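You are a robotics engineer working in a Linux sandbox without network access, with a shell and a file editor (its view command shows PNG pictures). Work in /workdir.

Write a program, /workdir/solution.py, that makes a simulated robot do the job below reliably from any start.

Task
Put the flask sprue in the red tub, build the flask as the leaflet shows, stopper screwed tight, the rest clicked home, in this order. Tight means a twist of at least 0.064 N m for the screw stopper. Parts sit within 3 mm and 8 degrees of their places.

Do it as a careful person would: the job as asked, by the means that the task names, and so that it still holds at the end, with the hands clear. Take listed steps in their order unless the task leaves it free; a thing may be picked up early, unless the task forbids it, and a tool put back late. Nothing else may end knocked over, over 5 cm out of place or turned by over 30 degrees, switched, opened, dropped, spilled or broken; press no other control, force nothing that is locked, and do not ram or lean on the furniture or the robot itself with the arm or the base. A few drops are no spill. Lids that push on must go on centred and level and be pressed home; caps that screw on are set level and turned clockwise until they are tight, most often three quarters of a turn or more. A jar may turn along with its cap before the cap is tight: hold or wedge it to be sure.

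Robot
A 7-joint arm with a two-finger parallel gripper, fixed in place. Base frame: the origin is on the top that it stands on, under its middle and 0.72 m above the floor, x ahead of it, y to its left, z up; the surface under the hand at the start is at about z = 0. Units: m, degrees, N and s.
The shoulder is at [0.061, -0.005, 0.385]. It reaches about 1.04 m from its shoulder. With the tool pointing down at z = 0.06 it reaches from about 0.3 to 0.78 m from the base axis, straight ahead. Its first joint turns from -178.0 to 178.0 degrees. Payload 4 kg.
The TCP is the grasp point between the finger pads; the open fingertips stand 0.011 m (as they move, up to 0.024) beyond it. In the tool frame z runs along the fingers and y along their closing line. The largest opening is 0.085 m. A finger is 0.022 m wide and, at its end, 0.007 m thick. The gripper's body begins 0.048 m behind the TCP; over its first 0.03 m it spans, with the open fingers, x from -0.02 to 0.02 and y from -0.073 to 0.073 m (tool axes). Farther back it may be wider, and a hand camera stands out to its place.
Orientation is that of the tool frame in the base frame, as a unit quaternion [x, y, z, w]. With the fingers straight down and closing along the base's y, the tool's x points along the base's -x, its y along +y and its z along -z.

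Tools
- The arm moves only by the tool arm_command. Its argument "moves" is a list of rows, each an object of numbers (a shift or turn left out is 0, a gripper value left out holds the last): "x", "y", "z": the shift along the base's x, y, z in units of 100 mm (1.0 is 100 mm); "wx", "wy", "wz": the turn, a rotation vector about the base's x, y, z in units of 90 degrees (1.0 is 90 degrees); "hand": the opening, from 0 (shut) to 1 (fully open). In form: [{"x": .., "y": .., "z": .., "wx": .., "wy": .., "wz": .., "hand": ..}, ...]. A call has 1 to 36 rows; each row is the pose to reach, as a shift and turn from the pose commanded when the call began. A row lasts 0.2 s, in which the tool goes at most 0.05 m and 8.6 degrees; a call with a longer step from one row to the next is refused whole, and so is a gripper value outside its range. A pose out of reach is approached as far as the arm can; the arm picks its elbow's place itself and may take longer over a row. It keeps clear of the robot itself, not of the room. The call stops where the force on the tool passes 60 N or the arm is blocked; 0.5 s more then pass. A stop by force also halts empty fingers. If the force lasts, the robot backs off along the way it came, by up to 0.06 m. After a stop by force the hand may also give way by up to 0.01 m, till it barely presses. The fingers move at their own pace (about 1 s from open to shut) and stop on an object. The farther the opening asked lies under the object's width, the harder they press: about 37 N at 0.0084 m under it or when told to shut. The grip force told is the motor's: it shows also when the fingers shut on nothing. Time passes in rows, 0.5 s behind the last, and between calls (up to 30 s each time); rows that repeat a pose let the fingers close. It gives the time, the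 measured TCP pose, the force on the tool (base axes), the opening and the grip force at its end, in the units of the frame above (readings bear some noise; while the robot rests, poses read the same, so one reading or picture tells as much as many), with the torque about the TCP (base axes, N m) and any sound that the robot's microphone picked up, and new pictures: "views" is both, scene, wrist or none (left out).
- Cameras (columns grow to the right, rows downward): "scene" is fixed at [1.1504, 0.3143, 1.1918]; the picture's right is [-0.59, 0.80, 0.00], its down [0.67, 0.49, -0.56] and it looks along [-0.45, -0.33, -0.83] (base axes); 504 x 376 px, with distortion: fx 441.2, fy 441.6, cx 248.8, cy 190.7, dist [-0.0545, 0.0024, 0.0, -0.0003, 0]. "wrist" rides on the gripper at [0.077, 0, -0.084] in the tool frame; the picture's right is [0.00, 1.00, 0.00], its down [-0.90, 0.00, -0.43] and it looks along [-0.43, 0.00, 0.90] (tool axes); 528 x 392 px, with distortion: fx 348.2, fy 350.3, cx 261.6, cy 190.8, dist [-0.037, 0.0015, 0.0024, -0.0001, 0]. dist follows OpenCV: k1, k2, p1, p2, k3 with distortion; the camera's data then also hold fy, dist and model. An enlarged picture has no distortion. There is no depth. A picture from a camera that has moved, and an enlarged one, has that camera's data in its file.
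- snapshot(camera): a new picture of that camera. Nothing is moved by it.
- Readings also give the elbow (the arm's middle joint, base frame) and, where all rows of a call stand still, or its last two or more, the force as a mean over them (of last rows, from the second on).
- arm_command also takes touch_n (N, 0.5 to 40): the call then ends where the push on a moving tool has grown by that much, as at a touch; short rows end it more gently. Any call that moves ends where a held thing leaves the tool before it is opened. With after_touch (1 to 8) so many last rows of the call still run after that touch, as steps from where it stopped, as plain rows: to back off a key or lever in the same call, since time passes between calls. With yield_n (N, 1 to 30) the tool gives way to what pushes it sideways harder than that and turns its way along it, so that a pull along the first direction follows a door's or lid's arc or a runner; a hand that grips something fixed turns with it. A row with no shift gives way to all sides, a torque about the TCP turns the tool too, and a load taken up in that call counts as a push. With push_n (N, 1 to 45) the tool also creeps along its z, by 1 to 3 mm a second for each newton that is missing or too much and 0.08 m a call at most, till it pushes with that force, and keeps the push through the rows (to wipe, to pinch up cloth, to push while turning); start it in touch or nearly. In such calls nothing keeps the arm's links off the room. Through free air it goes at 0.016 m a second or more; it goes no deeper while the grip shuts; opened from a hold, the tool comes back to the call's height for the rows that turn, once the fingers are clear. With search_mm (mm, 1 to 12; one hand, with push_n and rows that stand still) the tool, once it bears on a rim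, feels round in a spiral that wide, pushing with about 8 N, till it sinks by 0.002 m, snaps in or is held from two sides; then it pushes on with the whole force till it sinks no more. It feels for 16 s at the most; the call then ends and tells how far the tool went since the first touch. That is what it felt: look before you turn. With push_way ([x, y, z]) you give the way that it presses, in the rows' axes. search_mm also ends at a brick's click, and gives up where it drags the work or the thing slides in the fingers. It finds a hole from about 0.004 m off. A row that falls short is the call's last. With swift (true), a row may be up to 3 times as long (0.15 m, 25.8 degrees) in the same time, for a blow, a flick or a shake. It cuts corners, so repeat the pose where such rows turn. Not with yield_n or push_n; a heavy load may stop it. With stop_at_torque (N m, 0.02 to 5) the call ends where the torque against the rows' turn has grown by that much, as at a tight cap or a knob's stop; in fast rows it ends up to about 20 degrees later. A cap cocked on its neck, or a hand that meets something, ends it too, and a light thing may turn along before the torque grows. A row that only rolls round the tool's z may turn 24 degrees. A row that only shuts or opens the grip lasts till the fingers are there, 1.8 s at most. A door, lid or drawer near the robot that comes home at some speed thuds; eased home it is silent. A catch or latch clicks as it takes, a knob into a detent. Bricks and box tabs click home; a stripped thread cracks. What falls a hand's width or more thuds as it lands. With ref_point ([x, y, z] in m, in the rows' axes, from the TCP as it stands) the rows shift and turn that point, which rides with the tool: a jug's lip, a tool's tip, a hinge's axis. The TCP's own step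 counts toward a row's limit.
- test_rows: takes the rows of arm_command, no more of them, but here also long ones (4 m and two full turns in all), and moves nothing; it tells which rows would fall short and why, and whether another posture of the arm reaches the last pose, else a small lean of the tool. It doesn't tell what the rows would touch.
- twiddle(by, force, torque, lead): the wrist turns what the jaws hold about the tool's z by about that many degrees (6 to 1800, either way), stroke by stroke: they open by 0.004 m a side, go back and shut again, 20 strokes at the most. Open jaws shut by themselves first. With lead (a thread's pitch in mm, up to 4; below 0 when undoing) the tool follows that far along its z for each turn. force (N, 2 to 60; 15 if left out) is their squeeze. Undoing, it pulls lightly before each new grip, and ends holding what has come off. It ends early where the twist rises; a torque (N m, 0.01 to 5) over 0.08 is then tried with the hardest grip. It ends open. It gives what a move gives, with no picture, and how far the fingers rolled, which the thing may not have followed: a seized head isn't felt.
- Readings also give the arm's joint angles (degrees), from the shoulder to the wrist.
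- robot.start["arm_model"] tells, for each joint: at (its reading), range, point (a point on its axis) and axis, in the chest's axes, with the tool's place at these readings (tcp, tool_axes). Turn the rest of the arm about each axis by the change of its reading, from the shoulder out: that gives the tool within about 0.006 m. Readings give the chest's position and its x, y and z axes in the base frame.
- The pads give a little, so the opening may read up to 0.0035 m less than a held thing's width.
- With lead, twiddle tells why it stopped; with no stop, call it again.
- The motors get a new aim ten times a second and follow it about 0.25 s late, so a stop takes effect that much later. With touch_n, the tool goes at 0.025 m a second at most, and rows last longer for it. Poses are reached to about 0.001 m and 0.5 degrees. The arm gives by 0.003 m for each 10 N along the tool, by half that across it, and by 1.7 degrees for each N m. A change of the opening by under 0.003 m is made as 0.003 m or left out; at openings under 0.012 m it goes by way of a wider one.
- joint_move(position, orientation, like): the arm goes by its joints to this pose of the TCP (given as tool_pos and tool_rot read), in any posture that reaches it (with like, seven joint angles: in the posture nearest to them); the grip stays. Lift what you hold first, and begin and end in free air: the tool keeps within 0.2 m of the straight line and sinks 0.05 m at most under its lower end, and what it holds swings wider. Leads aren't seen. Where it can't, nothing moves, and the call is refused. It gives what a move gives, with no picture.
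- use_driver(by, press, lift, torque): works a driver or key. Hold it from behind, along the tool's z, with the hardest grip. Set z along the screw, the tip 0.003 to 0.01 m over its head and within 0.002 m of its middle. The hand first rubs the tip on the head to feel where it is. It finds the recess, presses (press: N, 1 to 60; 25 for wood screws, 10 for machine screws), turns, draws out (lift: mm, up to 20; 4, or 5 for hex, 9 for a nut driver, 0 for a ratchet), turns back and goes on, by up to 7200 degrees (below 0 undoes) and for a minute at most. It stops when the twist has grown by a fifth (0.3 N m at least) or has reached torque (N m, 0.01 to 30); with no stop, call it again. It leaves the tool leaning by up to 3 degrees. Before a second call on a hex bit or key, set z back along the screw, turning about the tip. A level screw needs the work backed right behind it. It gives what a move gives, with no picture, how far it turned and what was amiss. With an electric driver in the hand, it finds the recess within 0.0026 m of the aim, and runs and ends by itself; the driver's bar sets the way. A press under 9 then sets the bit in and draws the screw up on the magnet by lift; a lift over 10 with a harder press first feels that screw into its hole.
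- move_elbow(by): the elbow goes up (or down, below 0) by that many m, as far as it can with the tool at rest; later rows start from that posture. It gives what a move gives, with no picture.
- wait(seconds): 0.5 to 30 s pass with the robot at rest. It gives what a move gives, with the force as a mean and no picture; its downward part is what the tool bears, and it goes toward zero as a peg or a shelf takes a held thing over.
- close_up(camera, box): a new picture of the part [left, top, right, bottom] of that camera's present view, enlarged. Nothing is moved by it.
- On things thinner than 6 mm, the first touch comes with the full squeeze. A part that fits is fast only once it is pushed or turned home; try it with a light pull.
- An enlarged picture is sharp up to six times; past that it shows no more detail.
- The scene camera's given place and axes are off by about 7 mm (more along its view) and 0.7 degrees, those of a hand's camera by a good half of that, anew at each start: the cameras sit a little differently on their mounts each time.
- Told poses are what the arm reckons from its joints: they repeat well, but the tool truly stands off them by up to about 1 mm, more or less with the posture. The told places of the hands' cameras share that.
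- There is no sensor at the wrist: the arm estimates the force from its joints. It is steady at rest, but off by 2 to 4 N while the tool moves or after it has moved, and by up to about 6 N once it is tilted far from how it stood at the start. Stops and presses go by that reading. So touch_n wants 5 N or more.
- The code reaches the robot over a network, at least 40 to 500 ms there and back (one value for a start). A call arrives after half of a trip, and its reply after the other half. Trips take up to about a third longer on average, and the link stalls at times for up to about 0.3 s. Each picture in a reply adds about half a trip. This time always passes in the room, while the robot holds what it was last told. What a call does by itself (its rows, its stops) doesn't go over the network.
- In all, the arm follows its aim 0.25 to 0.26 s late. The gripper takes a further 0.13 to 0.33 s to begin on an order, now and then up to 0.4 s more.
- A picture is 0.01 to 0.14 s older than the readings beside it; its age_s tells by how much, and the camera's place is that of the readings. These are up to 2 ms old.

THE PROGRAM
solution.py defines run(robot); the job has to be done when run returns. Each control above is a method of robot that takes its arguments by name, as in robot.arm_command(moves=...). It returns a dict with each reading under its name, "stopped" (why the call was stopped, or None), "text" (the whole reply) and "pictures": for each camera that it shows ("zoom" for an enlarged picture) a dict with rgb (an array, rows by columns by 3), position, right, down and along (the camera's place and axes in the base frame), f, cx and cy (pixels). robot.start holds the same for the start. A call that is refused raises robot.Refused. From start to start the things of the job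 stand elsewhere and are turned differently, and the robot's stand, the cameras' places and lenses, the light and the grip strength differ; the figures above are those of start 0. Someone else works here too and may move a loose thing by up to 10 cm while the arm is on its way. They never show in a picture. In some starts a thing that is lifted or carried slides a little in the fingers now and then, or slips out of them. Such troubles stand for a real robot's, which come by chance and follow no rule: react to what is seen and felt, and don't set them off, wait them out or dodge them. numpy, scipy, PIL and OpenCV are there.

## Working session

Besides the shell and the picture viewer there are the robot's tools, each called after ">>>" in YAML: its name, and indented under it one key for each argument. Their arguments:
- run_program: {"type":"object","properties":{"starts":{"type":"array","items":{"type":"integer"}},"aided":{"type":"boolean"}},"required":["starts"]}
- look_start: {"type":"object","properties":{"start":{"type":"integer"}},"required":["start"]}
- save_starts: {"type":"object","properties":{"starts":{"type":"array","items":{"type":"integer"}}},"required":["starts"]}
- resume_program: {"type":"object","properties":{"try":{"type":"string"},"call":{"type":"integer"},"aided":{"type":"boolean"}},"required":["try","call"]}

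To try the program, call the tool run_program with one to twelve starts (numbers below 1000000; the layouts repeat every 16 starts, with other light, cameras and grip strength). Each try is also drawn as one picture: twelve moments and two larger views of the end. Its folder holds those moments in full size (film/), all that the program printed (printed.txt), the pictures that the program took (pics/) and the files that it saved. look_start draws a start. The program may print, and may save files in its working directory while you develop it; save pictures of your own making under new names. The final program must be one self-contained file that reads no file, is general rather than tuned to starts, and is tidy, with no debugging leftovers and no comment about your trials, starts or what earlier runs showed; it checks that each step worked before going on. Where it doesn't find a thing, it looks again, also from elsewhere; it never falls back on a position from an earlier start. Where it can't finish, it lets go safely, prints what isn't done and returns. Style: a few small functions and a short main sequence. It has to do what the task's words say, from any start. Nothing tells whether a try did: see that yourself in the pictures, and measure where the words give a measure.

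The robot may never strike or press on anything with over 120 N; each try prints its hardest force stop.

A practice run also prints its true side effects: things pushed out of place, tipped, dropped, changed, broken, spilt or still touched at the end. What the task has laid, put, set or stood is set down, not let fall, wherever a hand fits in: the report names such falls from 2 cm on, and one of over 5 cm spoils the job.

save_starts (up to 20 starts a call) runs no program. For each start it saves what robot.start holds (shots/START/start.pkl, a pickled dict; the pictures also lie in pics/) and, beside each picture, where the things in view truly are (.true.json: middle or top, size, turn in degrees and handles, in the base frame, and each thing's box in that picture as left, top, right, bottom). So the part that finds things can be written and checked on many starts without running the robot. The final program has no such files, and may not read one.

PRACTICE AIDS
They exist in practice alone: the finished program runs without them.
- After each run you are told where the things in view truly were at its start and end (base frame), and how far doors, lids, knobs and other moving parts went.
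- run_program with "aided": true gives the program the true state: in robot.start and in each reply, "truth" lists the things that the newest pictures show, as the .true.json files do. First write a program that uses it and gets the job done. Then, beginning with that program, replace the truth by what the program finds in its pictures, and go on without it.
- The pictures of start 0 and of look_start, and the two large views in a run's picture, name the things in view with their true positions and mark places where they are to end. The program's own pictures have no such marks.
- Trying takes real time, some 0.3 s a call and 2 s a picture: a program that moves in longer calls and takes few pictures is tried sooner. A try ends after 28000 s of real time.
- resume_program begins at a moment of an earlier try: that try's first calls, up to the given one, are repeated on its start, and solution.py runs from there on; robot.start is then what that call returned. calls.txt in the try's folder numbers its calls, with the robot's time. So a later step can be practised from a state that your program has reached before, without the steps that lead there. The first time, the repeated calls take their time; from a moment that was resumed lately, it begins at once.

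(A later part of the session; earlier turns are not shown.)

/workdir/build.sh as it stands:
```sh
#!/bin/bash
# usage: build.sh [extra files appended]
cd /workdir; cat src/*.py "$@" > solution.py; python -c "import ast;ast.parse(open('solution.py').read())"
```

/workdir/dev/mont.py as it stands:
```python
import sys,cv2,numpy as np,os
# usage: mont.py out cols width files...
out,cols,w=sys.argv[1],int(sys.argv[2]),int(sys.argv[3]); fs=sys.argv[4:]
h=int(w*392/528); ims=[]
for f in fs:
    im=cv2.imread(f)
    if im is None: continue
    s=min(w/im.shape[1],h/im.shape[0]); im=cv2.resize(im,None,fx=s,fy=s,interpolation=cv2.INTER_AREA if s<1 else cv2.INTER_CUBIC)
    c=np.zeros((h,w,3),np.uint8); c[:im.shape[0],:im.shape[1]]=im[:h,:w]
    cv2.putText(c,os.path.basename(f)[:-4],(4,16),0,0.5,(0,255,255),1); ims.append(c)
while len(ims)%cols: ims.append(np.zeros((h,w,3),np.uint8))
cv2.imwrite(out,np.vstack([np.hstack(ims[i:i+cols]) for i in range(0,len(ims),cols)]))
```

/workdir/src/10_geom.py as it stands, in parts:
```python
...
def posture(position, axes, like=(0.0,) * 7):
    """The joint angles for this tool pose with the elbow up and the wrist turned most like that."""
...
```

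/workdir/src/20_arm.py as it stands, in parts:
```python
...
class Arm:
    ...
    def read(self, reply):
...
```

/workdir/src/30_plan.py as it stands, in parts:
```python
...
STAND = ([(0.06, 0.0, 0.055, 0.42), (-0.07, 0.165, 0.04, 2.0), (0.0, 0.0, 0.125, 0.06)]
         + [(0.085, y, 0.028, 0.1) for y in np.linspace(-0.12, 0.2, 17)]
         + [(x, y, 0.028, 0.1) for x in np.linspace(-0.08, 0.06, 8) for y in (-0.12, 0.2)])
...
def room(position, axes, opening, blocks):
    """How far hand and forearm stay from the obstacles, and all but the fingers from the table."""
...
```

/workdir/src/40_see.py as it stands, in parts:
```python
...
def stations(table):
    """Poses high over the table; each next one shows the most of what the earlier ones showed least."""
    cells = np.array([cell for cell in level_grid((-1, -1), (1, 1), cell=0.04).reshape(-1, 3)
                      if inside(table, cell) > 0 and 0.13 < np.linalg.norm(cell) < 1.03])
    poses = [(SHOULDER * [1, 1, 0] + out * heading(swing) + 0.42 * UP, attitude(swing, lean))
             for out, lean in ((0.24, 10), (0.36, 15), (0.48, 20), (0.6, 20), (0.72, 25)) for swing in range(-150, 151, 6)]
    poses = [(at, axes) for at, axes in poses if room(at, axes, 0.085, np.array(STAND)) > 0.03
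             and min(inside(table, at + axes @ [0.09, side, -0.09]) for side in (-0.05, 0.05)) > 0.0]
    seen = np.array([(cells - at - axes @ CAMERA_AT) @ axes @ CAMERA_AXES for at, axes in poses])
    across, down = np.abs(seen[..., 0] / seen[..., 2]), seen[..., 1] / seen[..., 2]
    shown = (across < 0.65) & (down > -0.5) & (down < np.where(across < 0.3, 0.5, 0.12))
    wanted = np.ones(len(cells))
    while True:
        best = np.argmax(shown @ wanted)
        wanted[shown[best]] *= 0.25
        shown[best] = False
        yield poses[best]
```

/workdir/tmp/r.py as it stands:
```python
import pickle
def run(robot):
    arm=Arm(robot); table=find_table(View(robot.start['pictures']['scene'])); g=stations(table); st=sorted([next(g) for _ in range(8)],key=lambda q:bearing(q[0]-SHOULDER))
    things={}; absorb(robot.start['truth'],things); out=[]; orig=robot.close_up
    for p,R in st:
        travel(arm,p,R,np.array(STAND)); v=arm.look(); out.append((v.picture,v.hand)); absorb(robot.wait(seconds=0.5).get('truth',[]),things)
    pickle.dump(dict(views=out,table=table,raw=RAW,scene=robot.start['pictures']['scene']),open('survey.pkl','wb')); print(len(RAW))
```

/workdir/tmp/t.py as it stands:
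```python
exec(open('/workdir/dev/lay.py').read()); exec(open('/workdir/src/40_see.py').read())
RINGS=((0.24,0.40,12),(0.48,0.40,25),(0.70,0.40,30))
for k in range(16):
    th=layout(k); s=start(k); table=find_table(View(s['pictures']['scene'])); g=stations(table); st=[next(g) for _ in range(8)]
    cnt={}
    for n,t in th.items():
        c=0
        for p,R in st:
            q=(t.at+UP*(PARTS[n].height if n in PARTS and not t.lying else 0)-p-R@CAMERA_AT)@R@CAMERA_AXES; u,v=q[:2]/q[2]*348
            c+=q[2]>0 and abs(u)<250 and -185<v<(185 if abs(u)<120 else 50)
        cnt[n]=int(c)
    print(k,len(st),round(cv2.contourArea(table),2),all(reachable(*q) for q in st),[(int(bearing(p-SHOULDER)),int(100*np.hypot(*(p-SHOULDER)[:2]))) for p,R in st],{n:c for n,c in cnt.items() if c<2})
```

>>> run_program:
  starts: [16,17]
  aided: true

```text
start 16: the program ran to its end; ended at 52 s after 41 calls; force stops 0; side effects: none; picture: runs/035_start16/film.png
truly, at the start (base frame, m): flask sprue middle [0.507, -0.244, 0.048], turned 65.0 degrees; red tub top [0.209, -0.212, 0.004], turned -75.0 degrees; flask foot middle [0.717, 0.038, 0.01], turned -177.0 degrees; liner cushion middle [0.833, -0.027, 0.01], turned -122.0 degrees; steel liner middle [0.784, -0.129, 0.085], turned -139.0 degrees; rubber collar middle [0.932, -0.174, 0.005], turned -71.0 degrees; tea strainer middle [0.947, -0.012, 0.019], turned 34.0 degrees; stopper spring middle [0.376, 0.076, 0.01], turned 92.0 degrees; inner cup middle [0.527, -0.236, 0.015], turned 42.0 degrees; small flask shell middle [0.406, -0.18, 0.04], turned 65.0 degrees; neck gasket middle [0.431, 0.073, 0.004], turned -121.0 degrees; screw stopper middle [0.622, -0.043, 0.013], turned -175.0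 degrees; pouring button middle [0.506, -0.023, 0.008], turned 57.0 degrees; flask cup middle [0.389, -0.042, 0.026], turned -74.0 degrees; leaflet middle [0.634, -0.417, 0.133], turned 178.0 degrees; red tub middle [0.209, -0.212, 0.023], turned -75.0 degrees
truly, at the end (base frame, m): flask sprue middle [0.507, -0.244, 0.048], turned 65.0 degrees; red tub top [0.209, -0.212, 0.004], turned -75.0 degrees; flask foot middle [0.717, 0.038, 0.01], turned -177.0 degrees; liner cushion middle [0.833, -0.027, 0.01], turned -122.0 degrees; steel liner middle [0.784, -0.129, 0.085], turned -139.0 degrees; rubber collar middle [0.932, -0.174, 0.005], turned -71.0 degrees; tea strainer middle [0.947, -0.012, 0.019], turned 34.0 degrees; stopper spring middle [0.376, 0.076, 0.01], turned 92.0 degrees; inner cup middle [0.527, -0.236, 0.015], turned 42.0 degrees; small flask shell middle [0.406, -0.18, 0.04], turned 65.0 degrees; neck gasket middle [0.431, 0.073, 0.004], turned -121.0 degrees; screw stopper middle [0.622, -0.043, 0.013], turned -175.0 degrees; pouring button middle [0.506, -0.023, 0.008], turned 57.0 degrees; flask cup middle [0.389, -0.042, 0.026], turned -74.0 degrees; leaflet middle [0.634, -0.417, 0.133], turned 178.0 degrees
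15

start 17: the program ran to its end; ended at 73 s after 50 calls; force stops 0; side effects: none; picture: runs/035_start17/film.png
truly, at the start (base frame, m): flask sprue middle [0.347, -0.108, 0.048], turned -145.0 degrees; flask foot middle [0.903, -0.003, 0.01], turned -88.0 degrees; liner cushion middle [0.761, -0.003, 0.01], turned -1.0 degrees; steel liner middle [0.74, -0.213, 0.085], turned -107.0 degrees; rubber collar middle [0.893, -0.219, 0.005], turned -14.0 degrees; tea strainer middle [0.564, 0.059, 0.019], turned -19.0 degrees; stopper spring middle [0.62, -0.008, 0.01], turned -136.0 degrees; inner cup middle [0.62, -0.245, 0.015], turned 115.0 degrees; small flask shell middle [0.403, -0.213, 0.04], turned -145.0 degrees; neck gasket middle [0.551, -0.034, 0.004], turned -22.0 degrees; screw stopper middle [0.496, 0.063, 0.013], turned 20.0 degrees; pouring button middle [0.42, -0.006, 0.008], turned -74.0 degrees; flask cup middle [0.342, 0.0, 0.026], turned -84.0 degrees; leaflet middle [0.537, -0.4, 0.133], turned 177.0 degrees; red tub middle [0.229, -0.268, 0.023], turned -154.0 degrees
truly, at the end (base frame, m): flask sprue middle [0.347, -0.108, 0.048], turned -145.0 degrees; flask foot middle [0.903, -0.003, 0.01], turned -88.0 degrees; liner cushion middle [0.761, -0.003, 0.01], turned -1.0 degrees; steel liner middle [0.74, -0.213, 0.085], turned -107.0 degrees; rubber collar middle [0.893, -0.219, 0.005], turned -14.0 degrees; tea strainer middle [0.564, 0.059, 0.019], turned -19.0 degrees; stopper spring middle [0.62, -0.008, 0.01], turned -136.0 degrees; inner cup middle [0.62, -0.245, 0.015], turned 115.0 degrees; small flask shell middle [0.403, -0.213, 0.04], turned -145.0 degrees; neck gasket middle [0.551, -0.034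, 0.004], turned -22.0 degrees; screw stopper middle [0.496, 0.063, 0.013], turned 20.0 degrees; pouring button middle [0.42, -0.006, 0.008], turned -74.0 degrees; flask cup middle [0.342, 0.0, 0.026], turned -84.0 degrees; leaflet middle [0.537, -0.4, 0.133], turned 177.0 degrees
REFUSED it found no way there; nothing moved [-52.6, 3.6, 5.9, 95.7, -0.7, 75.8, -79.8] [-96. -17.   0. 118.  -0.  68.   0.]
REFUSED it found no way there; nothing moved [-105.0, -16.9, -6.0, 118.2, -2.2, 68.5, 3.8] [-84. -17.   0. 118.  -0.  68.   0.]
REFUSED it found no way there; nothing moved [-104.5, -16.9, -13.6, 117.7, -5.4, 69.1, 8.7] [-84. -17.   0. 118.   0.  69.  -0.]
REFUSED it found no way there; nothing moved [-104.5, -16.9, -13.6, 117.7, -5.4, 69.1, 8.7] [-64. -10.  -7. 113.  -3.  64.   4.]
15
```

```bash
cd /workdir
python - <<'E'
s=open('src/40_see.py').read()
s=s.replace("if room(at, axes, 0.085, np.array(STAND)) > 0.03\n","if posture(at, axes)[1] > -4.0\n")
s=s.replace("((0.24, 10), (0.36, 15), (0.48, 20), (0.6, 20), (0.72, 25))","((0.29, 0), (0.39, 15), (0.5, 20), (0.61, 20), (0.72, 25))")
s=s.replace("    poses = [(at, axes) for at, axes in poses if posture(at, axes)[1] > -4.0\n             and min(","    poses = [(at, axes) for at, axes in poses if min(")
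open('src/40_see.py','w').write(s)
E
cat >> tmp/t.py <<'E'
print([posture(*q)[1].round() for q in st])
E
python tmp/t.py | cut -c1-200; ./build.sh dev/aided.py tmp/r.py; python dev/mont.py tmp/a.png 4 450 runs/035_start16/pics/*zoom.png
```

```text
0 8 0.6 True [(-24, 50), (-18, 71), (-36, 39), (-18, 60), (-18, 39), (-54, 50), (-12, 71), (-36, 28)] {}
1 8 0.73 True [(-29, 39), (-18, 60), (-78, 39), (-18, 71), (-48, 28), (-6, 49), (-96, 39), (-36, 71)] {}
2 8 0.69 True [(24, 39), (12, 61), (102, 39), (18, 71), (84, 28), (18, 50), (84, 39), (0, 50)] {}
3 8 0.61 True [(24, 50), (78, 39), (18, 71), (29, 39), (18, 60), (96, 39), (66, 28), (29, 71)] {}
4 8 0.71 True [(-29, 39), (-18, 60), (-78, 39), (-18, 71), (-48, 28), (-24, 50), (-96, 39), (-12, 71)] {}
5 8 0.59 True [(0, 50), (-66, 28), (-6, 60), (-12, 39), (0, 72), (-29, 28), (-24, 72), (-6, 39)] {}
6 8 0.73 True [(-29, 39), (-18, 60), (-78, 39), (-18, 71), (-48, 28), (-24, 50), (-96, 39), (-12, 71)] {}
7 8 0.53 True [(-18, 60), (-24, 39), (-18, 71), (-29, 39), (-12, 50), (-24, 72), (-12, 29), (-48, 50)] {}
8 8 0.49 True [(-18, 60), (-18, 39), (-18, 71), (-12, 39), (-12, 71), (-12, 50), (-24, 72), (-24, 39)] {}
9 8 0.69 True [(-72, 50), (-59, 72), (-119, 38), (-59, 39), (-66, 72), (-132, 39), (-59, 50), (-84, 28)] {}
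10 8 0.58 True [(-24, 50), (-18, 71), (-29, 39), (-18, 60), (-18, 39), (-12, 71), (-36, 39), (-12, 50)] {}
11 8 0.73 True [(-72, 50), (-126, 39), (-66, 72), (-66, 39), (-59, 72), (-138, 38), (-66, 61), (-84, 28)] {'liner': 1}
12 8 0.76 True [(48, 61), (48, 28), (48, 72), (48, 39), (84, 28), (42, 71), (102, 29), (48, 50)] {'inner cup': 1}
13 8 0.72 True [(-29, 39), (-18, 60), (-78, 39), (-18, 71), (-54, 28), (-24, 50), (-96, 39), (-12, 71)] {}
14 8 0.7 True [(24, 39), (18, 60), (84, 39), (12, 71), (48, 28), (18, 50), (96, 39), (18, 71)] {}
15 8 0.72 True [(-29, 39), (-18, 60), (-84, 39), (-18, 71), (-54, 28), (-24, 50), (-96, 39), (-12, 71)] {}
[np.float64(1.0), np.float64(27.0), np.float64(1.0), np.float64(41.0), np.float64(-2.0), np.float64(13.0), np.float64(1.0), np.float64(41.0)]
```

View /workdir/tmp/a.png

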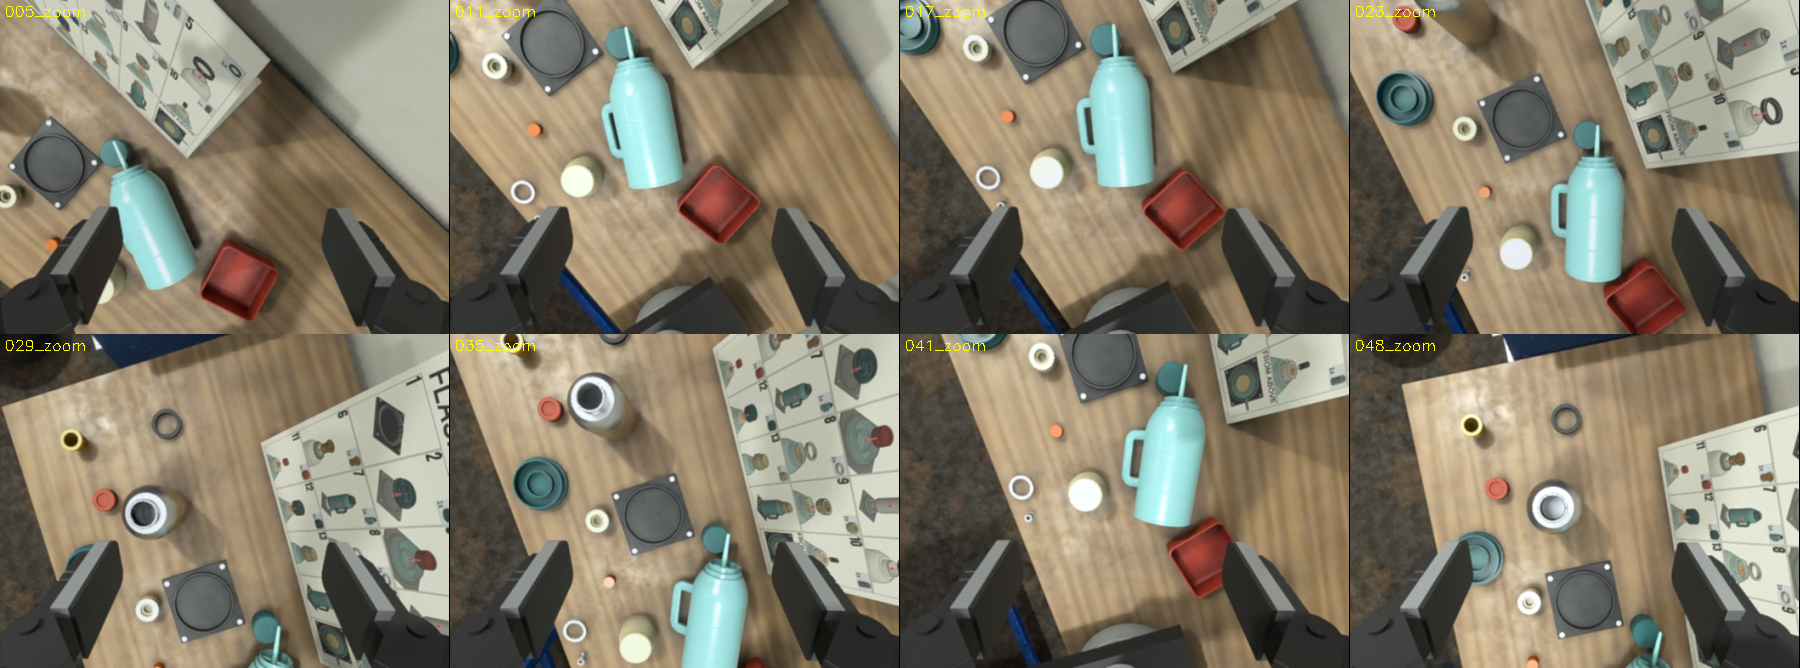

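>>> run_program:
  starts: [18,19,20,21,22,23,24,25,26,27,28,29]
  aided: true

```text
start 18: the program crashed; ended at 65 s after 54 calls; force stops 0; side effects: none; picture: runs/036_start18/film.png
truly, at the start (base frame, m): flask sprue middle [0.402, 0.233, 0.048], turned 86.0 degrees; flask foot middle [0.696, 0.41, 0.01], turned -130.0 degrees; liner cushion middle [0.855, 0.263, 0.01], turned 67.0 degrees; steel liner middle [0.685, 0.201, 0.085], turned 163.0 degrees; rubber collar middle [0.85, 0.395, 0.005], turned -7.0 degrees; tea strainer middle [0.545, 0.429, 0.019], turned 93.0 degrees; stopper spring middle [0.414, 0.192, 0.01], turned 80.0 degrees; inner cup middle [0.466, 0.382, 0.015], turned -161.0 degrees; small flask shell middle [0.285, 0.256, 0.04], turned 86.0 degrees; neck gasket middle [0.208, 0.433, 0.004], turned -173.0 degrees; screw stopper middle [0.231, 0.36, 0.013], turned -25.0 degrees; pouring button middle [0.479, 0.474, 0.008], turned 164.0 degrees; flask cup middle [0.37, 0.36, 0.026], turned -97.0 degrees; red tub middle [0.086, 0.329, 0.023], turned -155.0 degrees
truly, at the end (base frame, m): flask sprue middle [0.402, 0.233, 0.048], turned 86.0 degrees; red tub top [0.086, 0.329, 0.004], turned -155.0 degrees; flask foot middle [0.696, 0.41, 0.01], turned -130.0 degrees; liner cushion middle [0.855, 0.263, 0.01], turned 67.0 degrees; steel liner middle [0.685, 0.201, 0.085], turned 163.0 degrees; rubber collar middle [0.85, 0.395, 0.005], turned -7.0 degrees; tea strainer middle [0.545, 0.429, 0.019], turned 93.0 degrees; stopper spring middle [0.414, 0.192, 0.01], turned 80.0 degrees; inner cup middle [0.466, 0.382, 0.015], turned -161.0 degrees; small flask shell middle [0.285, 0.256, 0.04], turned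 86.0 degrees; neck gasket middle [0.208, 0.433, 0.004], turned -173.0 degrees; screw stopper middle [0.231, 0.36, 0.013], turned -25.0 degrees; pouring button middle [0.479, 0.474, 0.008], turned 164.0 degrees; flask cup middle [0.37, 0.36, 0.026], turned -97.0 degrees
REFUSED it found no way there; nothing moved [40.4, 5.2, -42.6, 74.2, 5.3, 88.6, -4.1] [78.  0.  0. 76.  0. 88. -0.]
REFUSED it found no way there; nothing moved [28.8, 2.4, -51.3, 75.0, 2.5, 88.2, -1.9] [ 65.   1. -26.  75.   1.  88.  -1.]
REFUSED it found no way there; nothing moved [24.6, 9.7, -78.9, 73.9, 13.1, 89.4, -10.9] [102.   1.   0.  76.  -0.  89.   0.]
REFUSED it found no way there; nothing moved [34.0, 20.6, -99.6, 74.5, 27.6, 93.9, -24.6] [ 68.  10. -50.  75.  14.  91. -12.]
REFUSED it found no way there; nothing moved [55.7, 27.9, -89.5, 73.4, 36.4, 100.4, -32.4] [102.   0.   0.  76.  -0.  88.  -0.]
REFUSED it found no way there; nothing moved [37.2, 25.7, -105.6, 74.9, 34.5, 97.2, -30.9] [ 65.  17. -70.  75.  23.  94. -21.]
REFUSED it found no way there; nothing moved [65.0, 34.3, -96.8, 73.5, 43.7, 105.5, -38.2] [ 92.   9. -35.  76.  12.  91. -10.]
REFUSED it found no way there; nothing moved [72.6, 38.9, -105.8, 74.1, 49.8, 111.6, -45.3] [120.   1.   0.  76.   0.  88.  -0.]
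Traceback (most recent call last):
  File "solution.py", line 438, in run
    travel(arm,p,R,np.array(STAND)); v=arm.look(); out.append((v.picture,v.hand)); absorb(robot.wait(seconds=0.5).get('truth',[]),things)
    ~~~~~~^^^^^^^^^^^^^^^^^^^^^^^^^
  File "solution.py", line 299, in travel
    raise Trouble(f"the arm was stopped on its way: {arm.stopped}")
<run_path>.Trouble: the arm was stopped on its way: out of reach

start 19: the program crashed; ended at 63 s after 45 calls; force stops 0; side effects: none; picture: runs/036_start19/film.png
truly, at the start (base frame, m): flask sprue middle [0.315, 0.23, 0.216], turned 165.0 degrees; red tub top [0.122, 0.333, 0.004], turned -172.0 degrees; flask foot middle [0.889, 0.233, 0.01], turned -28.0 degrees; liner cushion middle [0.612, 0.166, 0.01], turned -38.0 degrees; steel liner middle [0.665, 0.277, 0.085], turned 26.0 degrees; rubber collar middle [0.761, 0.139, 0.005], turned 116.0 degrees; tea strainer middle [0.752, 0.385, 0.019], turned -53.0 degrees; stopper spring middle [0.208, 0.386, 0.01], turned 33.0 degrees; inner cup middle [0.425, 0.472, 0.015], turned 139.0 degrees; small flask shell middle [0.298, 0.234, 0.098], turned 165.0 degrees; neck gasket middle [0.2, 0.507, 0.004], turned 56.0 degrees; screw stopper middle [0.091, 0.483, 0.013], turned 146.0 degrees; pouring button middle [0.41, 0.163, 0.008], turned -16.0 degrees; flask cup middle [0.269, 0.387, 0.026], turned 94.0 degrees; leaflet middle [0.453, 0.011, 0.133], turned -178.0 degrees
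truly, at the end (base frame, m): flask sprue middle [0.315, 0.23, 0.216], turned 165.0 degrees; red tub top [0.122, 0.333, 0.004], turned -172.0 degrees; flask foot middle [0.889, 0.233, 0.01], turned -28.0 degrees; liner cushion middle [0.612, 0.166, 0.01], turned -38.0 degrees; steel liner middle [0.665, 0.277, 0.085], turned 26.0 degrees; rubber collar middle [0.761, 0.139, 0.005], turned 116.0 degrees; tea strainer middle [0.752, 0.385, 0.019], turned -53.0 degrees; stopper spring middle [0.208, 0.386, 0.01], turned 33.0 degrees; inner cup middle [0.425, 0.472, 0.015], turned 139.0 degrees; small flask shell middle [0.298, 0.234, 0.098], turned 165.0 degrees; neck gasket middle [0.2, 0.507, 0.004], turned 56.0 degrees; screw stopper middle [0.091, 0.483, 0.013], turned 146.0 degrees; pouring button middle [0.41, 0.163, 0.008], turned -16.0 degrees; flask cup middle [0.269, 0.387, 0.026], turned 94.0 degrees
REFUSED it found no way there; nothing moved [15.4, 7.5, -78.5, 74.5, 9.5, 89.0, -7.8] [ 50.   4. -39.  75.   5.  89.  -4.]
REFUSED it found no way there; nothing moved [26.9, 12.2, -74.5, 73.5, 16.5, 90.6, -13.6] [84.  1.  0. 76. -0. 89. -0.]
REFUSED it found no way there; nothing moved [15.4, 7.0, -78.2, 74.6, 9.5, 88.8, -7.6] [ 50.   5. -52.  75.   6.  89.  -5.]
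REFUSED it found no way there; nothing moved [35.5, 18.3, -87.4, 73.3, 24.7, 92.9, -20.5] [ 85.   3. -26.  75.   3.  89.  -3.]
Traceback (most recent call last):
  File "solution.py", line 438, in run
    travel(arm,p,R,np.array(STAND)); v=arm.look(); out.append((v.picture,v.hand)); absorb(robot.wait(seconds=0.5).get('truth',[]),things)
    ~~~~~~^^^^^^^^^^^^^^^^^^^^^^^^^
  File "solution.py", line 299, in travel
    raise Trouble(f"the arm was stopped on its way: {arm.stopped}")
<run_path>.Trouble: the arm was stopped on its way: out of reach

start 20: the program ran to its end; ended at 49 s after 42 calls; force stops 0; side effects: none; picture: runs/036_start20/film.png
truly, at the start (base frame, m): flask sprue middle [0.588, -0.183, 0.048], turned 83.0 degrees; red tub top [0.212, -0.25, 0.004], turned 163.0 degrees; flask foot middle [0.733, 0.022, 0.01], turned -83.0 degrees; liner cushion middle [0.574, 0.036, 0.01], turned 175.0 degrees; steel liner middle [0.834, -0.166, 0.085], turned -107.0 degrees; rubber collar middle [0.938, 0.003, 0.005], turned -117.0 degrees; tea strainer middle [0.721, -0.154, 0.019], turned -46.0 degrees; inner cup middle [0.337, -0.089, 0.015], turned 167.0 degrees; small flask shell middle [0.472, -0.153, 0.04], turned 83.0 degrees; neck gasket middle [0.351, -0.002, 0.004], turned 174.0 degrees; screw stopper middle [0.449, -0.005, 0.013], turned 155.0 degrees; pouring button middle [0.267, -0.127, 0.008], turned 62.0 degrees; flask cup middle [0.162, -0.096, 0.026], turned -33.0 degrees; leaflet middle [0.533, -0.407, 0.133], turned -180.0 degrees; red tub middle [0.212, -0.25, 0.023], turned 163.0 degrees
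truly, at the end (base frame, m): flask sprue middle [0.588, -0.183, 0.048], turned 83.0 degrees; red tub top [0.212, -0.25, 0.004], turned 163.0 degrees; flask foot middle [0.733, 0.022, 0.01], turned -83.0 degrees; liner cushion middle [0.574, 0.036, 0.01], turned 175.0 degrees; steel liner middle [0.834, -0.166, 0.085], turned -107.0 degrees; rubber collar middle [0.938, 0.003, 0.005], turned -117.0 degrees; tea strainer middle [0.721, -0.154, 0.019], turned -46.0 degrees; stopper spring middle [0.323, -0.16, 0.01], turned 94.0 degrees; inner cup middle [0.337, -0.089, 0.015], turned 167.0 degrees; small flask shell middle [0.472, -0.153, 0.04], turned 83.0 degrees; neck gasket middle [0.351, -0.002, 0.004], turned 174.0 degrees; screw stopper middle [0.449, -0.005, 0.013], turned 155.0 degrees; pouring button middle [0.267, -0.127, 0.008], turned 62.0 degrees; flask cup middle [0.162, -0.096, 0.026], turned -33.0 degrees
15

start 21: the program ran to its end; ended at 54 s after 44 calls; force stops 0; side effects: none; picture: runs/036_start21/film.png
truly, at the start (base frame, m): flask sprue middle [0.438, -0.199, 0.048], turned -20.0 degrees; red tub top [0.717, -0.096, 0.004], turned -178.0 degrees; flask foot middle [0.196, -0.291, 0.01], turned 131.0 degrees; liner cushion middle [0.086, -0.156, 0.01], turned -134.0 degrees; steel liner middle [0.202, -0.044, 0.085], turned -32.0 degrees; rubber collar middle [0.014, -0.242, 0.005], turned -103.0 degrees; tea strainer middle [0.055, -0.327, 0.019], turned -20.0 degrees; stopper spring middle [0.379, -0.321, 0.01], turned 143.0 degrees; inner cup middle [0.534, -0.252, 0.015], turned -26.0 degrees; small flask shell middle [0.494, -0.093, 0.04], turned -20.0 degrees; neck gasket middle [0.312, -0.291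, 0.004], turned 29.0 degrees; screw stopper middle [0.745, -0.271, 0.013], turned 119.0 degrees; pouring button middle [0.592, -0.053, 0.008], turned 19.0 degrees; flask cup middle [0.629, -0.298, 0.026], turned 113.0 degrees; red tub middle [0.717, -0.096, 0.023], turned -178.0 degrees; leaflet middle [0.389, 0.15, 0.133], turned 3.0 degrees
truly, at the end (base frame, m): flask sprue middle [0.438, -0.199, 0.048], turned -20.0 degrees; red tub top [0.717, -0.096, 0.004], turned -178.0 degrees; flask foot middle [0.196, -0.291, 0.01], turned 131.0 degrees; liner cushion middle [0.086, -0.156, 0.01], turned -134.0 degrees; steel liner middle [0.202, -0.044, 0.085], turned -32.0 degrees; rubber collar middle [0.014, -0.242, 0.005], turned -103.0 degrees; tea strainer middle [0.055, -0.327, 0.019], turned -20.0 degrees; stopper spring middle [0.379, -0.321, 0.01], turned 143.0 degrees; inner cup middle [0.534, -0.252, 0.015], turned -26.0 degrees; small flask shell middle [0.494, -0.093, 0.04], turned -20.0 degrees; neck gasket middle [0.312, -0.291, 0.004], turned 29.0 degrees; screw stopper middle [0.745, -0.271, 0.013], turned 119.0 degrees; pouring button middle [0.592, -0.053, 0.008], turned 19.0 degrees; flask cup middle [0.629, -0.298, 0.026], turned 113.0 degrees; red tub middle [0.717, -0.096, 0.023], turned -178.0 degrees
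15

start 22: the program ran to its end; ended at 57 s after 42 calls; force stops 0; side effects: none; picture: runs/036_start22/film.png
truly, at the start (base frame, m): flask sprue middle [0.415, -0.195, 0.216], turned 153.0 degrees; red tub top [0.221, -0.203, 0.004], turned -159.0 degrees; flask foot middle [0.795, 0.014, 0.01], turned -160.0 degrees; liner cushion middle [0.743, -0.242, 0.01], turned -44.0 degrees; steel liner middle [0.753, -0.136, 0.085], turned 143.0 degrees; rubber collar middle [0.982, -0.031, 0.005], turned -163.0 degrees; tea strainer middle [0.998, -0.171, 0.019], turned -11.0 degrees; stopper spring middle [0.555, -0.231, 0.01], turned -26.0 degrees; inner cup middle [0.44, 0.005, 0.015], turned 80.0 degrees; small flask shell middle [0.4, -0.187, 0.098], turned 153.0 degrees; neck gasket middle [0.556, 0.017, 0.004], turned -48.0 degrees; screw stopper middle [0.304, -0.042, 0.013], turned 43.0 degrees; pouring button middle [0.496, -0.056, 0.008], turned 176.0 degrees; flask cup middle [0.207, -0.056, 0.026], turned -8.0 degrees; red tub middle [0.221, -0.203, 0.023], turned -159.0 degrees
truly, at the end (base frame, m): flask sprue middle [0.415, -0.195, 0.216], turned 153.0 degrees; flask foot middle [0.795, 0.014, 0.01], turned -160.0 degrees; liner cushion middle [0.743, -0.242, 0.01], turned -44.0 degrees; steel liner middle [0.753, -0.136, 0.085], turned 143.0 degrees; rubber collar middle [0.982, -0.031, 0.005], turned -163.0 degrees; tea strainer middle [0.998, -0.171, 0.019], turned -11.0 degrees; stopper spring middle [0.555, -0.231, 0.01], turned -26.0 degrees; inner cup middle [0.44, 0.005, 0.015], turned 80.0 degrees; small flask shell middle [0.4, -0.187, 0.098], turned 153.0 degrees; neck gasket middle [0.556, 0.017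, 0.004], turned -48.0 degrees; screw stopper middle [0.304, -0.042, 0.013], turned 43.0 degrees; pouring button middle [0.496, -0.056, 0.008], turned 176.0 degrees; flask cup middle [0.207, -0.056, 0.026], turned -8.0 degrees; leaflet middle [0.65, -0.406, 0.133], turned -175.0 degrees
15

start 23: the program ran to its end; ended at 52 s after 43 calls; force stops 0; side effects: none; picture: runs/036_start23/film.png
truly, at the start (base frame, m): flask sprue middle [0.364, -0.095, 0.048], turned -152.0 degrees; flask foot middle [0.777, 0.014, 0.01], turned -40.0 degrees; liner cushion middle [0.566, 0.047, 0.01], turned 14.0 degrees; steel liner middle [0.82, -0.117, 0.085], turned -8.0 degrees; rubber collar middle [0.988, -0.089, 0.005], turned -29.0 degrees; tea strainer middle [0.895, 0.029, 0.019], turned -36.0 degrees; stopper spring middle [0.572, -0.01, 0.01], turned 64.0 degrees; inner cup middle [0.464, 0.074, 0.015], turned 106.0 degrees; small flask shell middle [0.406, -0.207, 0.04], turned -152.0 degrees; neck gasket middle [0.719, -0.221, 0.004], turned 163.0 degrees; screw stopper middle [0.492, -0.031, 0.013], turned 161.0 degrees; pouring button middle [0.426, -0.015, 0.008], turned 140.0 degrees; flask cup middle [0.237, -0.039, 0.026], turned -95.0 degrees; leaflet middle [0.636, -0.403, 0.133], turned -179.0 degrees
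truly, at the end (base frame, m): flask sprue middle [0.364, -0.095, 0.048], turned -152.0 degrees; flask foot middle [0.777, 0.014, 0.01], turned -40.0 degrees; liner cushion middle [0.566, 0.047, 0.01], turned 14.0 degrees; steel liner middle [0.82, -0.117, 0.085], turned -8.0 degrees; rubber collar middle [0.988, -0.089, 0.005], turned -29.0 degrees; tea strainer middle [0.895, 0.029, 0.019], turned -36.0 degrees; stopper spring middle [0.572, -0.01, 0.01], turned 64.0 degrees; inner cup middle [0.464, 0.074, 0.015], turned 106.0 degrees; small flask shell middle [0.406, -0.207, 0.04], turned -152.0 degrees; neck gasket middle [0.719, -0.221, 0.004], turned 163.0 degrees; screw stopper middle [0.492, -0.031, 0.013], turned 161.0 degrees; pouring button middle [0.426, -0.015, 0.008], turned 140.0 degrees; flask cup middle [0.237, -0.039, 0.026], turned -95.0 degrees
15

start 24: the program ran to its end; ended at 66 s after 46 calls; force stops 0; side effects: none; picture: runs/036_start24/film.png
truly, at the start (base frame, m): flask sprue middle [0.372, -0.015, 0.048], turned 173.0 degrees; red tub top [0.21, -0.207, 0.004], turned 170.0 degrees; flask foot middle [0.675, 0.005, 0.01], turned -110.0 degrees; liner cushion middle [0.919, 0.032, 0.01], turned 76.0 degrees; steel liner middle [0.824, -0.24, 0.085], turned 97.0 degrees; rubber collar middle [0.716, -0.149, 0.005], turned 172.0 degrees; tea strainer middle [0.871, -0.069, 0.019], turned -48.0 degrees; stopper spring middle [0.524, -0.246, 0.01], turned 150.0 degrees; inner cup middle [0.465, 0.045, 0.015], turned -166.0 degrees; small flask shell middle [0.342, -0.131, 0.04], turned 173.0 degrees; neck gasket middle [0.325, 0.021, 0.004], turned 134.0 degrees; screw stopper middle [0.492, -0.143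, 0.013], turned 103.0 degrees; pouring button middle [0.576, 0.012, 0.008], turned -115.0 degrees; flask cup middle [0.213, 0.018, 0.026], turned -19.0 degrees
truly, at the end (base frame, m): flask sprue middle [0.372, -0.015, 0.048], turned 173.0 degrees; red tub top [0.21, -0.207, 0.004], turned 170.0 degrees; flask foot middle [0.675, 0.005, 0.01], turned -110.0 degrees; liner cushion middle [0.919, 0.032, 0.01], turned 76.0 degrees; steel liner middle [0.824, -0.24, 0.085], turned 97.0 degrees; rubber collar middle [0.716, -0.149, 0.005], turned 172.0 degrees; tea strainer middle [0.871, -0.069, 0.019], turned -48.0 degrees; stopper spring middle [0.524, -0.246, 0.01], turned 150.0 degrees; inner cup middle [0.465, 0.045, 0.015], turned -166.0 degrees; small flask shell middle [0.342, -0.131, 0.04], turned 173.0 degrees; neck gasket middle [0.325, 0.021, 0.004], turned 134.0 degrees; screw stopper middle [0.492, -0.143, 0.013], turned 103.0 degrees; pouring button middle [0.576, 0.012, 0.008], turned -115.0 degrees; flask cup middle [0.213, 0.018, 0.026], turned -19.0 degrees
15

start 25: the program ran to its end; ended at 54 s after 44 calls; force stops 0; side effects: none; picture: runs/036_start25/film.png
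truly, at the start (base frame, m): flask sprue middle [0.267, -0.417, 0.048], turned 77.0 degrees; red tub top [0.014, -0.283, 0.004], turned -149.0 degrees; flask foot middle [0.559, -0.534, 0.01], turned 159.0 degrees; liner cushion middle [0.631, -0.686, 0.01], turned -135.0 degrees; steel liner middle [0.371, -0.676, 0.085], turned -137.0 degrees; rubber collar middle [0.454, -0.738, 0.005], turned -61.0 degrees; tea strainer middle [0.411, -0.439, 0.019], turned 94.0 degrees; stopper spring middle [0.353, -0.401, 0.01], turned 93.0 degrees; inner cup middle [0.418, -0.576, 0.015], turned 86.0 degrees; small flask shell middle [0.155, -0.374, 0.04], turned 77.0 degrees; neck gasket middle [0.263, -0.396, 0.004], turned -37.0 degrees; screw stopper middle [0.242, -0.613, 0.013], turned 10.0 degrees; pouring button middle [0.349, -0.271, 0.008], turned 108.0 degrees; flask cup middle [0.236, -0.232, 0.026], turned -67.0 degrees; red tub middle [0.014, -0.283, 0.023], turned -149.0 degrees; leaflet middle [0.109, -0.694, 0.133], turned 136.0 degrees
truly, at the end (base frame, m): flask sprue middle [0.267, -0.417, 0.048], turned 77.0 degrees; red tub top [0.014, -0.283, 0.004], turned -149.0 degrees; flask foot middle [0.559, -0.534, 0.01], turned 159.0 degrees; liner cushion middle [0.631, -0.686, 0.01], turned -135.0 degrees; steel liner middle [0.371, -0.676, 0.085], turned -137.0 degrees; rubber collar middle [0.454, -0.738, 0.005], turned -61.0 degrees; tea strainer middle [0.411, -0.439, 0.019], turned 94.0 degrees; stopper spring middle [0.353, -0.401, 0.01], turned 93.0 degrees; inner cup middle [0.418, -0.576, 0.015], turned 86.0 degrees; small flask shell middle [0.155, -0.374, 0.04], turned 77.0 degrees; neck gasket middle [0.263, -0.396, 0.004], turned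 -37.0 degrees; screw stopper middle [0.242, -0.613, 0.013], turned 10.0 degrees; pouring button middle [0.349, -0.271, 0.008], turned 108.0 degrees; flask cup middle [0.236, -0.232, 0.026], turned -67.0 degrees
15

start 26: the program ran to its end; ended at 56 s after 44 calls; force stops 0; side effects: none; picture: runs/036_start26/film.png
truly, at the start (base frame, m): red tub top [0.193, -0.206, 0.004], turned 178.0 degrees; flask foot middle [0.727, -0.02, 0.01], turned -180.0 degrees; liner cushion middle [0.915, 0.039, 0.01], turned 62.0 degrees; steel liner middle [0.88, -0.06, 0.085], turned 128.0 degrees; rubber collar middle [0.858, -0.185, 0.005], turned -46.0 degrees; tea strainer middle [0.739, -0.234, 0.019], turned 109.0 degrees; stopper spring middle [0.551, 0.065, 0.01], turned 125.0 degrees; inner cup middle [0.35, -0.026, 0.015], turned -180.0 degrees; small flask shell middle [0.414, -0.183, 0.04], turned 4.0 degrees; neck gasket middle [0.509, -0.224, 0.004], turned 7.0 degrees; screw stopper middle [0.538, -0.021, 0.013], turned 114.0 degrees; pouring button middle [0.32, 0.063, 0.008], turned 114.0 degrees; flask cup middle [0.227, -0.024, 0.026], turned -44.0 degrees; leaflet middle [0.673, -0.38, 0.133], turned 179.0 degrees
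truly, at the end (base frame, m): flask sprue middle [0.407, -0.303, 0.048], turned 4.0 degrees; red tub top [0.193, -0.206, 0.004], turned 178.0 degrees; flask foot middle [0.727, -0.02, 0.01], turned -180.0 degrees; liner cushion middle [0.915, 0.039, 0.01], turned 62.0 degrees; steel liner middle [0.88, -0.06, 0.085], turned 128.0 degrees; rubber collar middle [0.858, -0.185, 0.005], turned -46.0 degrees; tea strainer middle [0.739, -0.234, 0.019], turned 109.0 degrees; stopper spring middle [0.551, 0.065, 0.01], turned 125.0 degrees; inner cup middle [0.35, -0.026, 0.015], turned -180.0 degrees; small flask shell middle [0.414, -0.183, 0.04], turned 4.0 degrees; neck gasket middle [0.509, -0.224, 0.004], turned 7.0 degrees; screw stopper middle [0.538, -0.021, 0.013], turned 114.0 degrees; pouring button middle [0.32, 0.063, 0.008], turned 114.0 degrees; flask cup middle [0.227, -0.024, 0.026], turned -44.0 degrees
15

start 27: the program ran to its end; ended at 72 s after 44 calls; force stops 0; side effects: none; picture: runs/036_start27/film.png
truly, at the start (base frame, m): flask sprue middle [0.159, -0.425, 0.216], turned 114.0 degrees; red tub top [0.054, -0.229, 0.004], turned 149.0 degrees; flask foot middle [0.546, -0.505, 0.01], turned -62.0 degrees; liner cushion middle [0.277, -0.454, 0.01], turned -21.0 degrees; steel liner middle [0.679, -0.594, 0.085], turned -150.0 degrees; rubber collar middle [0.446, -0.637, 0.005], turned -5.0 degrees; tea strainer middle [0.553, -0.703, 0.019], turned -128.0 degrees; stopper spring middle [0.412, -0.398, 0.01], turned -150.0 degrees; inner cup middle [0.414, -0.482, 0.015], turned -59.0 degrees; small flask shell middle [0.151, -0.409, 0.098], turned 114.0 degrees; neck gasket middle [0.347, -0.375,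 0.004], turned 51.0 degrees; screw stopper middle [0.234, -0.596, 0.013], turned -97.0 degrees; pouring button middle [0.37, -0.316, 0.008], turned -95.0 degrees; flask cup middle [0.274, -0.259, 0.026], turned -85.0 degrees
truly, at the end (base frame, m): flask sprue middle [0.159, -0.425, 0.216], turned 114.0 degrees; red tub top [0.054, -0.229, 0.004], turned 149.0 degrees; flask foot middle [0.546, -0.505, 0.01], turned -62.0 degrees; liner cushion middle [0.277, -0.454, 0.01], turned -21.0 degrees; steel liner middle [0.679, -0.594, 0.085], turned -150.0 degrees; rubber collar middle [0.446, -0.637, 0.005], turned -5.0 degrees; tea strainer middle [0.553, -0.703, 0.019], turned -128.0 degrees; stopper spring middle [0.412, -0.398, 0.01], turned -150.0 degrees; inner cup middle [0.414, -0.482, 0.015], turned -59.0 degrees; small flask shell middle [0.151, -0.409, 0.098], turned 114.0 degrees; neck gasket middle [0.347, -0.375, 0.004], turned 51.0 degrees; screw stopper middle [0.234, -0.596, 0.013], turned -97.0 degrees; pouring button middle [0.37, -0.316, 0.008], turned -95.0 degrees; flask cup middle [0.274, -0.259, 0.026], turned -85.0 degrees; red tub middle [0.054, -0.229, 0.023], turned 149.0 degrees
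15

start 28: the program ran to its end; ended at 49 s after 43 calls; force stops 0; side effects: none; picture: runs/036_start28/film.png
truly, at the start (base frame, m): flask sprue middle [0.322, 0.45, 0.048], turned 151.0 degrees; red tub top [0.126, 0.234, 0.004], turned 139.0 degrees; flask foot middle [0.281, 0.606, 0.01], turned -128.0 degrees; liner cushion middle [0.494, 0.514, 0.01], turned -51.0 degrees; steel liner middle [0.455, 0.632, 0.085], turned 34.0 degrees; rubber collar middle [0.495, 0.77, 0.005], turned -33.0 degrees; tea strainer middle [0.538, 0.565, 0.019], turned -99.0 degrees; stopper spring middle [0.315, 0.522, 0.01], turned -107.0 degrees; inner cup middle [0.176, 0.437, 0.015], turned -130.0 degrees; small flask shell middle [0.251, 0.354, 0.04], turned 151.0 degrees; neck gasket middle [0.407, 0.364, 0.004], turned -76.0 degrees; screw stopper middle [0.241, 0.491, 0.013], turned -64.0 degrees; pouring button middle [0.1, 0.476, 0.008], turned 39.0 degrees; flask cup middle [0.037, 0.343, 0.026], turned -155.0 degrees; red tub middle [0.126, 0.234, 0.023], turned 139.0 degrees; leaflet middle [0.582, 0.311, 0.133], turned -130.0 degrees
truly, at the end (base frame, m): flask sprue middle [0.322, 0.45, 0.048], turned 151.0 degrees; red tub top [0.126, 0.234, 0.004], turned 139.0 degrees; flask foot middle [0.281, 0.606, 0.01], turned -128.0 degrees; liner cushion middle [0.494, 0.514, 0.01], turned -51.0 degrees; steel liner middle [0.455, 0.632, 0.085], turned 34.0 degrees; rubber collar middle [0.495, 0.77, 0.005], turned -33.0 degrees; tea strainer middle [0.538, 0.565, 0.019], turned -99.0 degrees; stopper spring middle [0.315, 0.522, 0.01], turned -107.0 degrees; inner cup middle [0.176, 0.437, 0.015], turned -130.0 degrees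; small flask shell middle [0.251, 0.354, 0.04], turned 151.0 degrees; neck gasket middle [0.407, 0.364, 0.004], turned -76.0 degrees; screw stopper middle [0.241, 0.491, 0.013], turned -64.0 degrees; pouring button middle [0.1, 0.476, 0.008], turned 39.0 degrees; flask cup middle [0.037, 0.343, 0.026], turned -155.0 degrees; red tub middle [0.126, 0.234, 0.023], turned 139.0 degrees
15

start 29: the program ran to its end; ended at 70 s after 46 calls; force stops 0; side effects: none; picture: runs/036_start29/film.png
truly, at the start (base frame, m): flask sprue middle [0.402, -0.177, 0.216], turned 165.0 degrees; flask foot middle [0.594, 0.056, 0.01], turned 74.0 degrees; liner cushion middle [0.466, -0.024, 0.01], turned 95.0 degrees; steel liner middle [0.905, -0.339, 0.085], turned 174.0 degrees; rubber collar middle [0.771, -0.139, 0.005], turned -66.0 degrees; tea strainer middle [0.943, -0.014, 0.019], turned 125.0 degrees; stopper spring middle [0.172, -0.03, 0.01], turned 23.0 degrees; inner cup middle [0.303, 0.047, 0.015], turned -159.0 degrees; small flask shell middle [0.385, -0.173, 0.098], turned 165.0 degrees; neck gasket middle [0.524, -0.219, 0.004], turned 52.0 degrees; screw stopper middle [0.691, -0.058, 0.013], turned -33.0 degrees; pouring button middle [0.546, -0.057, 0.008], turned -121.0 degrees; flask cup middle [0.362, -0.041, 0.026], turned -175.0 degrees
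truly, at the end (base frame, m): flask sprue middle [0.402, -0.177, 0.216], turned 165.0 degrees; red tub top [0.231, -0.195, 0.004], turned 180.0 degrees; flask foot middle [0.594, 0.056, 0.01], turned 74.0 degrees; liner cushion middle [0.466, -0.024, 0.01], turned 95.0 degrees; steel liner middle [0.905, -0.339, 0.085], turned 174.0 degrees; rubber collar middle [0.771, -0.139, 0.005], turned -66.0 degrees; tea strainer middle [0.943, -0.014, 0.019], turned 125.0 degrees; stopper spring middle [0.172, -0.03, 0.01], turned 23.0 degrees; inner cup middle [0.303, 0.047, 0.015], turned -159.0 degrees; small flask shell middle [0.385, -0.173, 0.098], turned 165.0 degrees; neck gasket middle [0.524, -0.219, 0.004], turned 52.0 degrees; screw stopper middle [0.691, -0.058, 0.013], turned -33.0 degrees; pouring button middle [0.546, -0.057, 0.008], turned -121.0 degrees; flask cup middle [0.362, -0.041, 0.026], turned -175.0 degrees
15
```

```bash
cd /workdir; grep -h REFUSED runs/036_start18/printed.txt | head -3; grep -h REFUSED runs/036_start19/printed.txt | head -3; grep -c REFUSED runs/036*/printed.txt; python dev/mont.py tmp/a.png 2 800 runs/036_start18/film/$(ls runs/036_start18/film | sed -n 9p) runs/036_start19/film/$(ls runs/036_start19/film | sed -n 9p) runs/035_start17/film/$(ls runs/035_start17/film | sed -n 3p) runs/036_start18/film/$(ls runs/036_start18/film | sed -n 12p)
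```

```text
REFUSED it found no way there; nothing moved [40.4, 5.2, -42.6, 74.2, 5.3, 88.6, -4.1] [78.  0.  0. 76.  0. 88. -0.]
REFUSED it found no way there; nothing moved [28.8, 2.4, -51.3, 75.0, 2.5, 88.2, -1.9] [ 65.   1. -26.  75.   1.  88.  -1.]
REFUSED it found no way there; nothing moved [24.6, 9.7, -78.9, 73.9, 13.1, 89.4, -10.9] [102.   1.   0.  76.  -0.  89.   0.]
REFUSED it found no way there; nothing moved [15.4, 7.5, -78.5, 74.5, 9.5, 89.0, -7.8] [ 50.   4. -39.  75.   5.  89.  -4.]
REFUSED it found no way there; nothing moved [26.9, 12.2, -74.5, 73.5, 16.5, 90.6, -13.6] [84.  1.  0. 76. -0. 89. -0.]
REFUSED it found no way there; nothing moved [15.4, 7.0, -78.2, 74.6, 9.5, 88.8, -7.6] [ 50.   5. -52.  75.   6.  89.  -5.]
runs/036_start18/printed.txt:8
runs/036_start19/printed.txt:4
runs/036_start20/printed.txt:0
runs/036_start21/printed.txt:0
runs/036_start22/printed.txt:0
runs/036_start23/printed.txt:0
runs/036_start24/printed.txt:0
runs/036_start25/printed.txt:0
runs/036_start26/printed.txt:0
runs/036_start27/printed.txt:0
runs/036_start28/printed.txt:0
runs/036_start29/printed.txt:0
```

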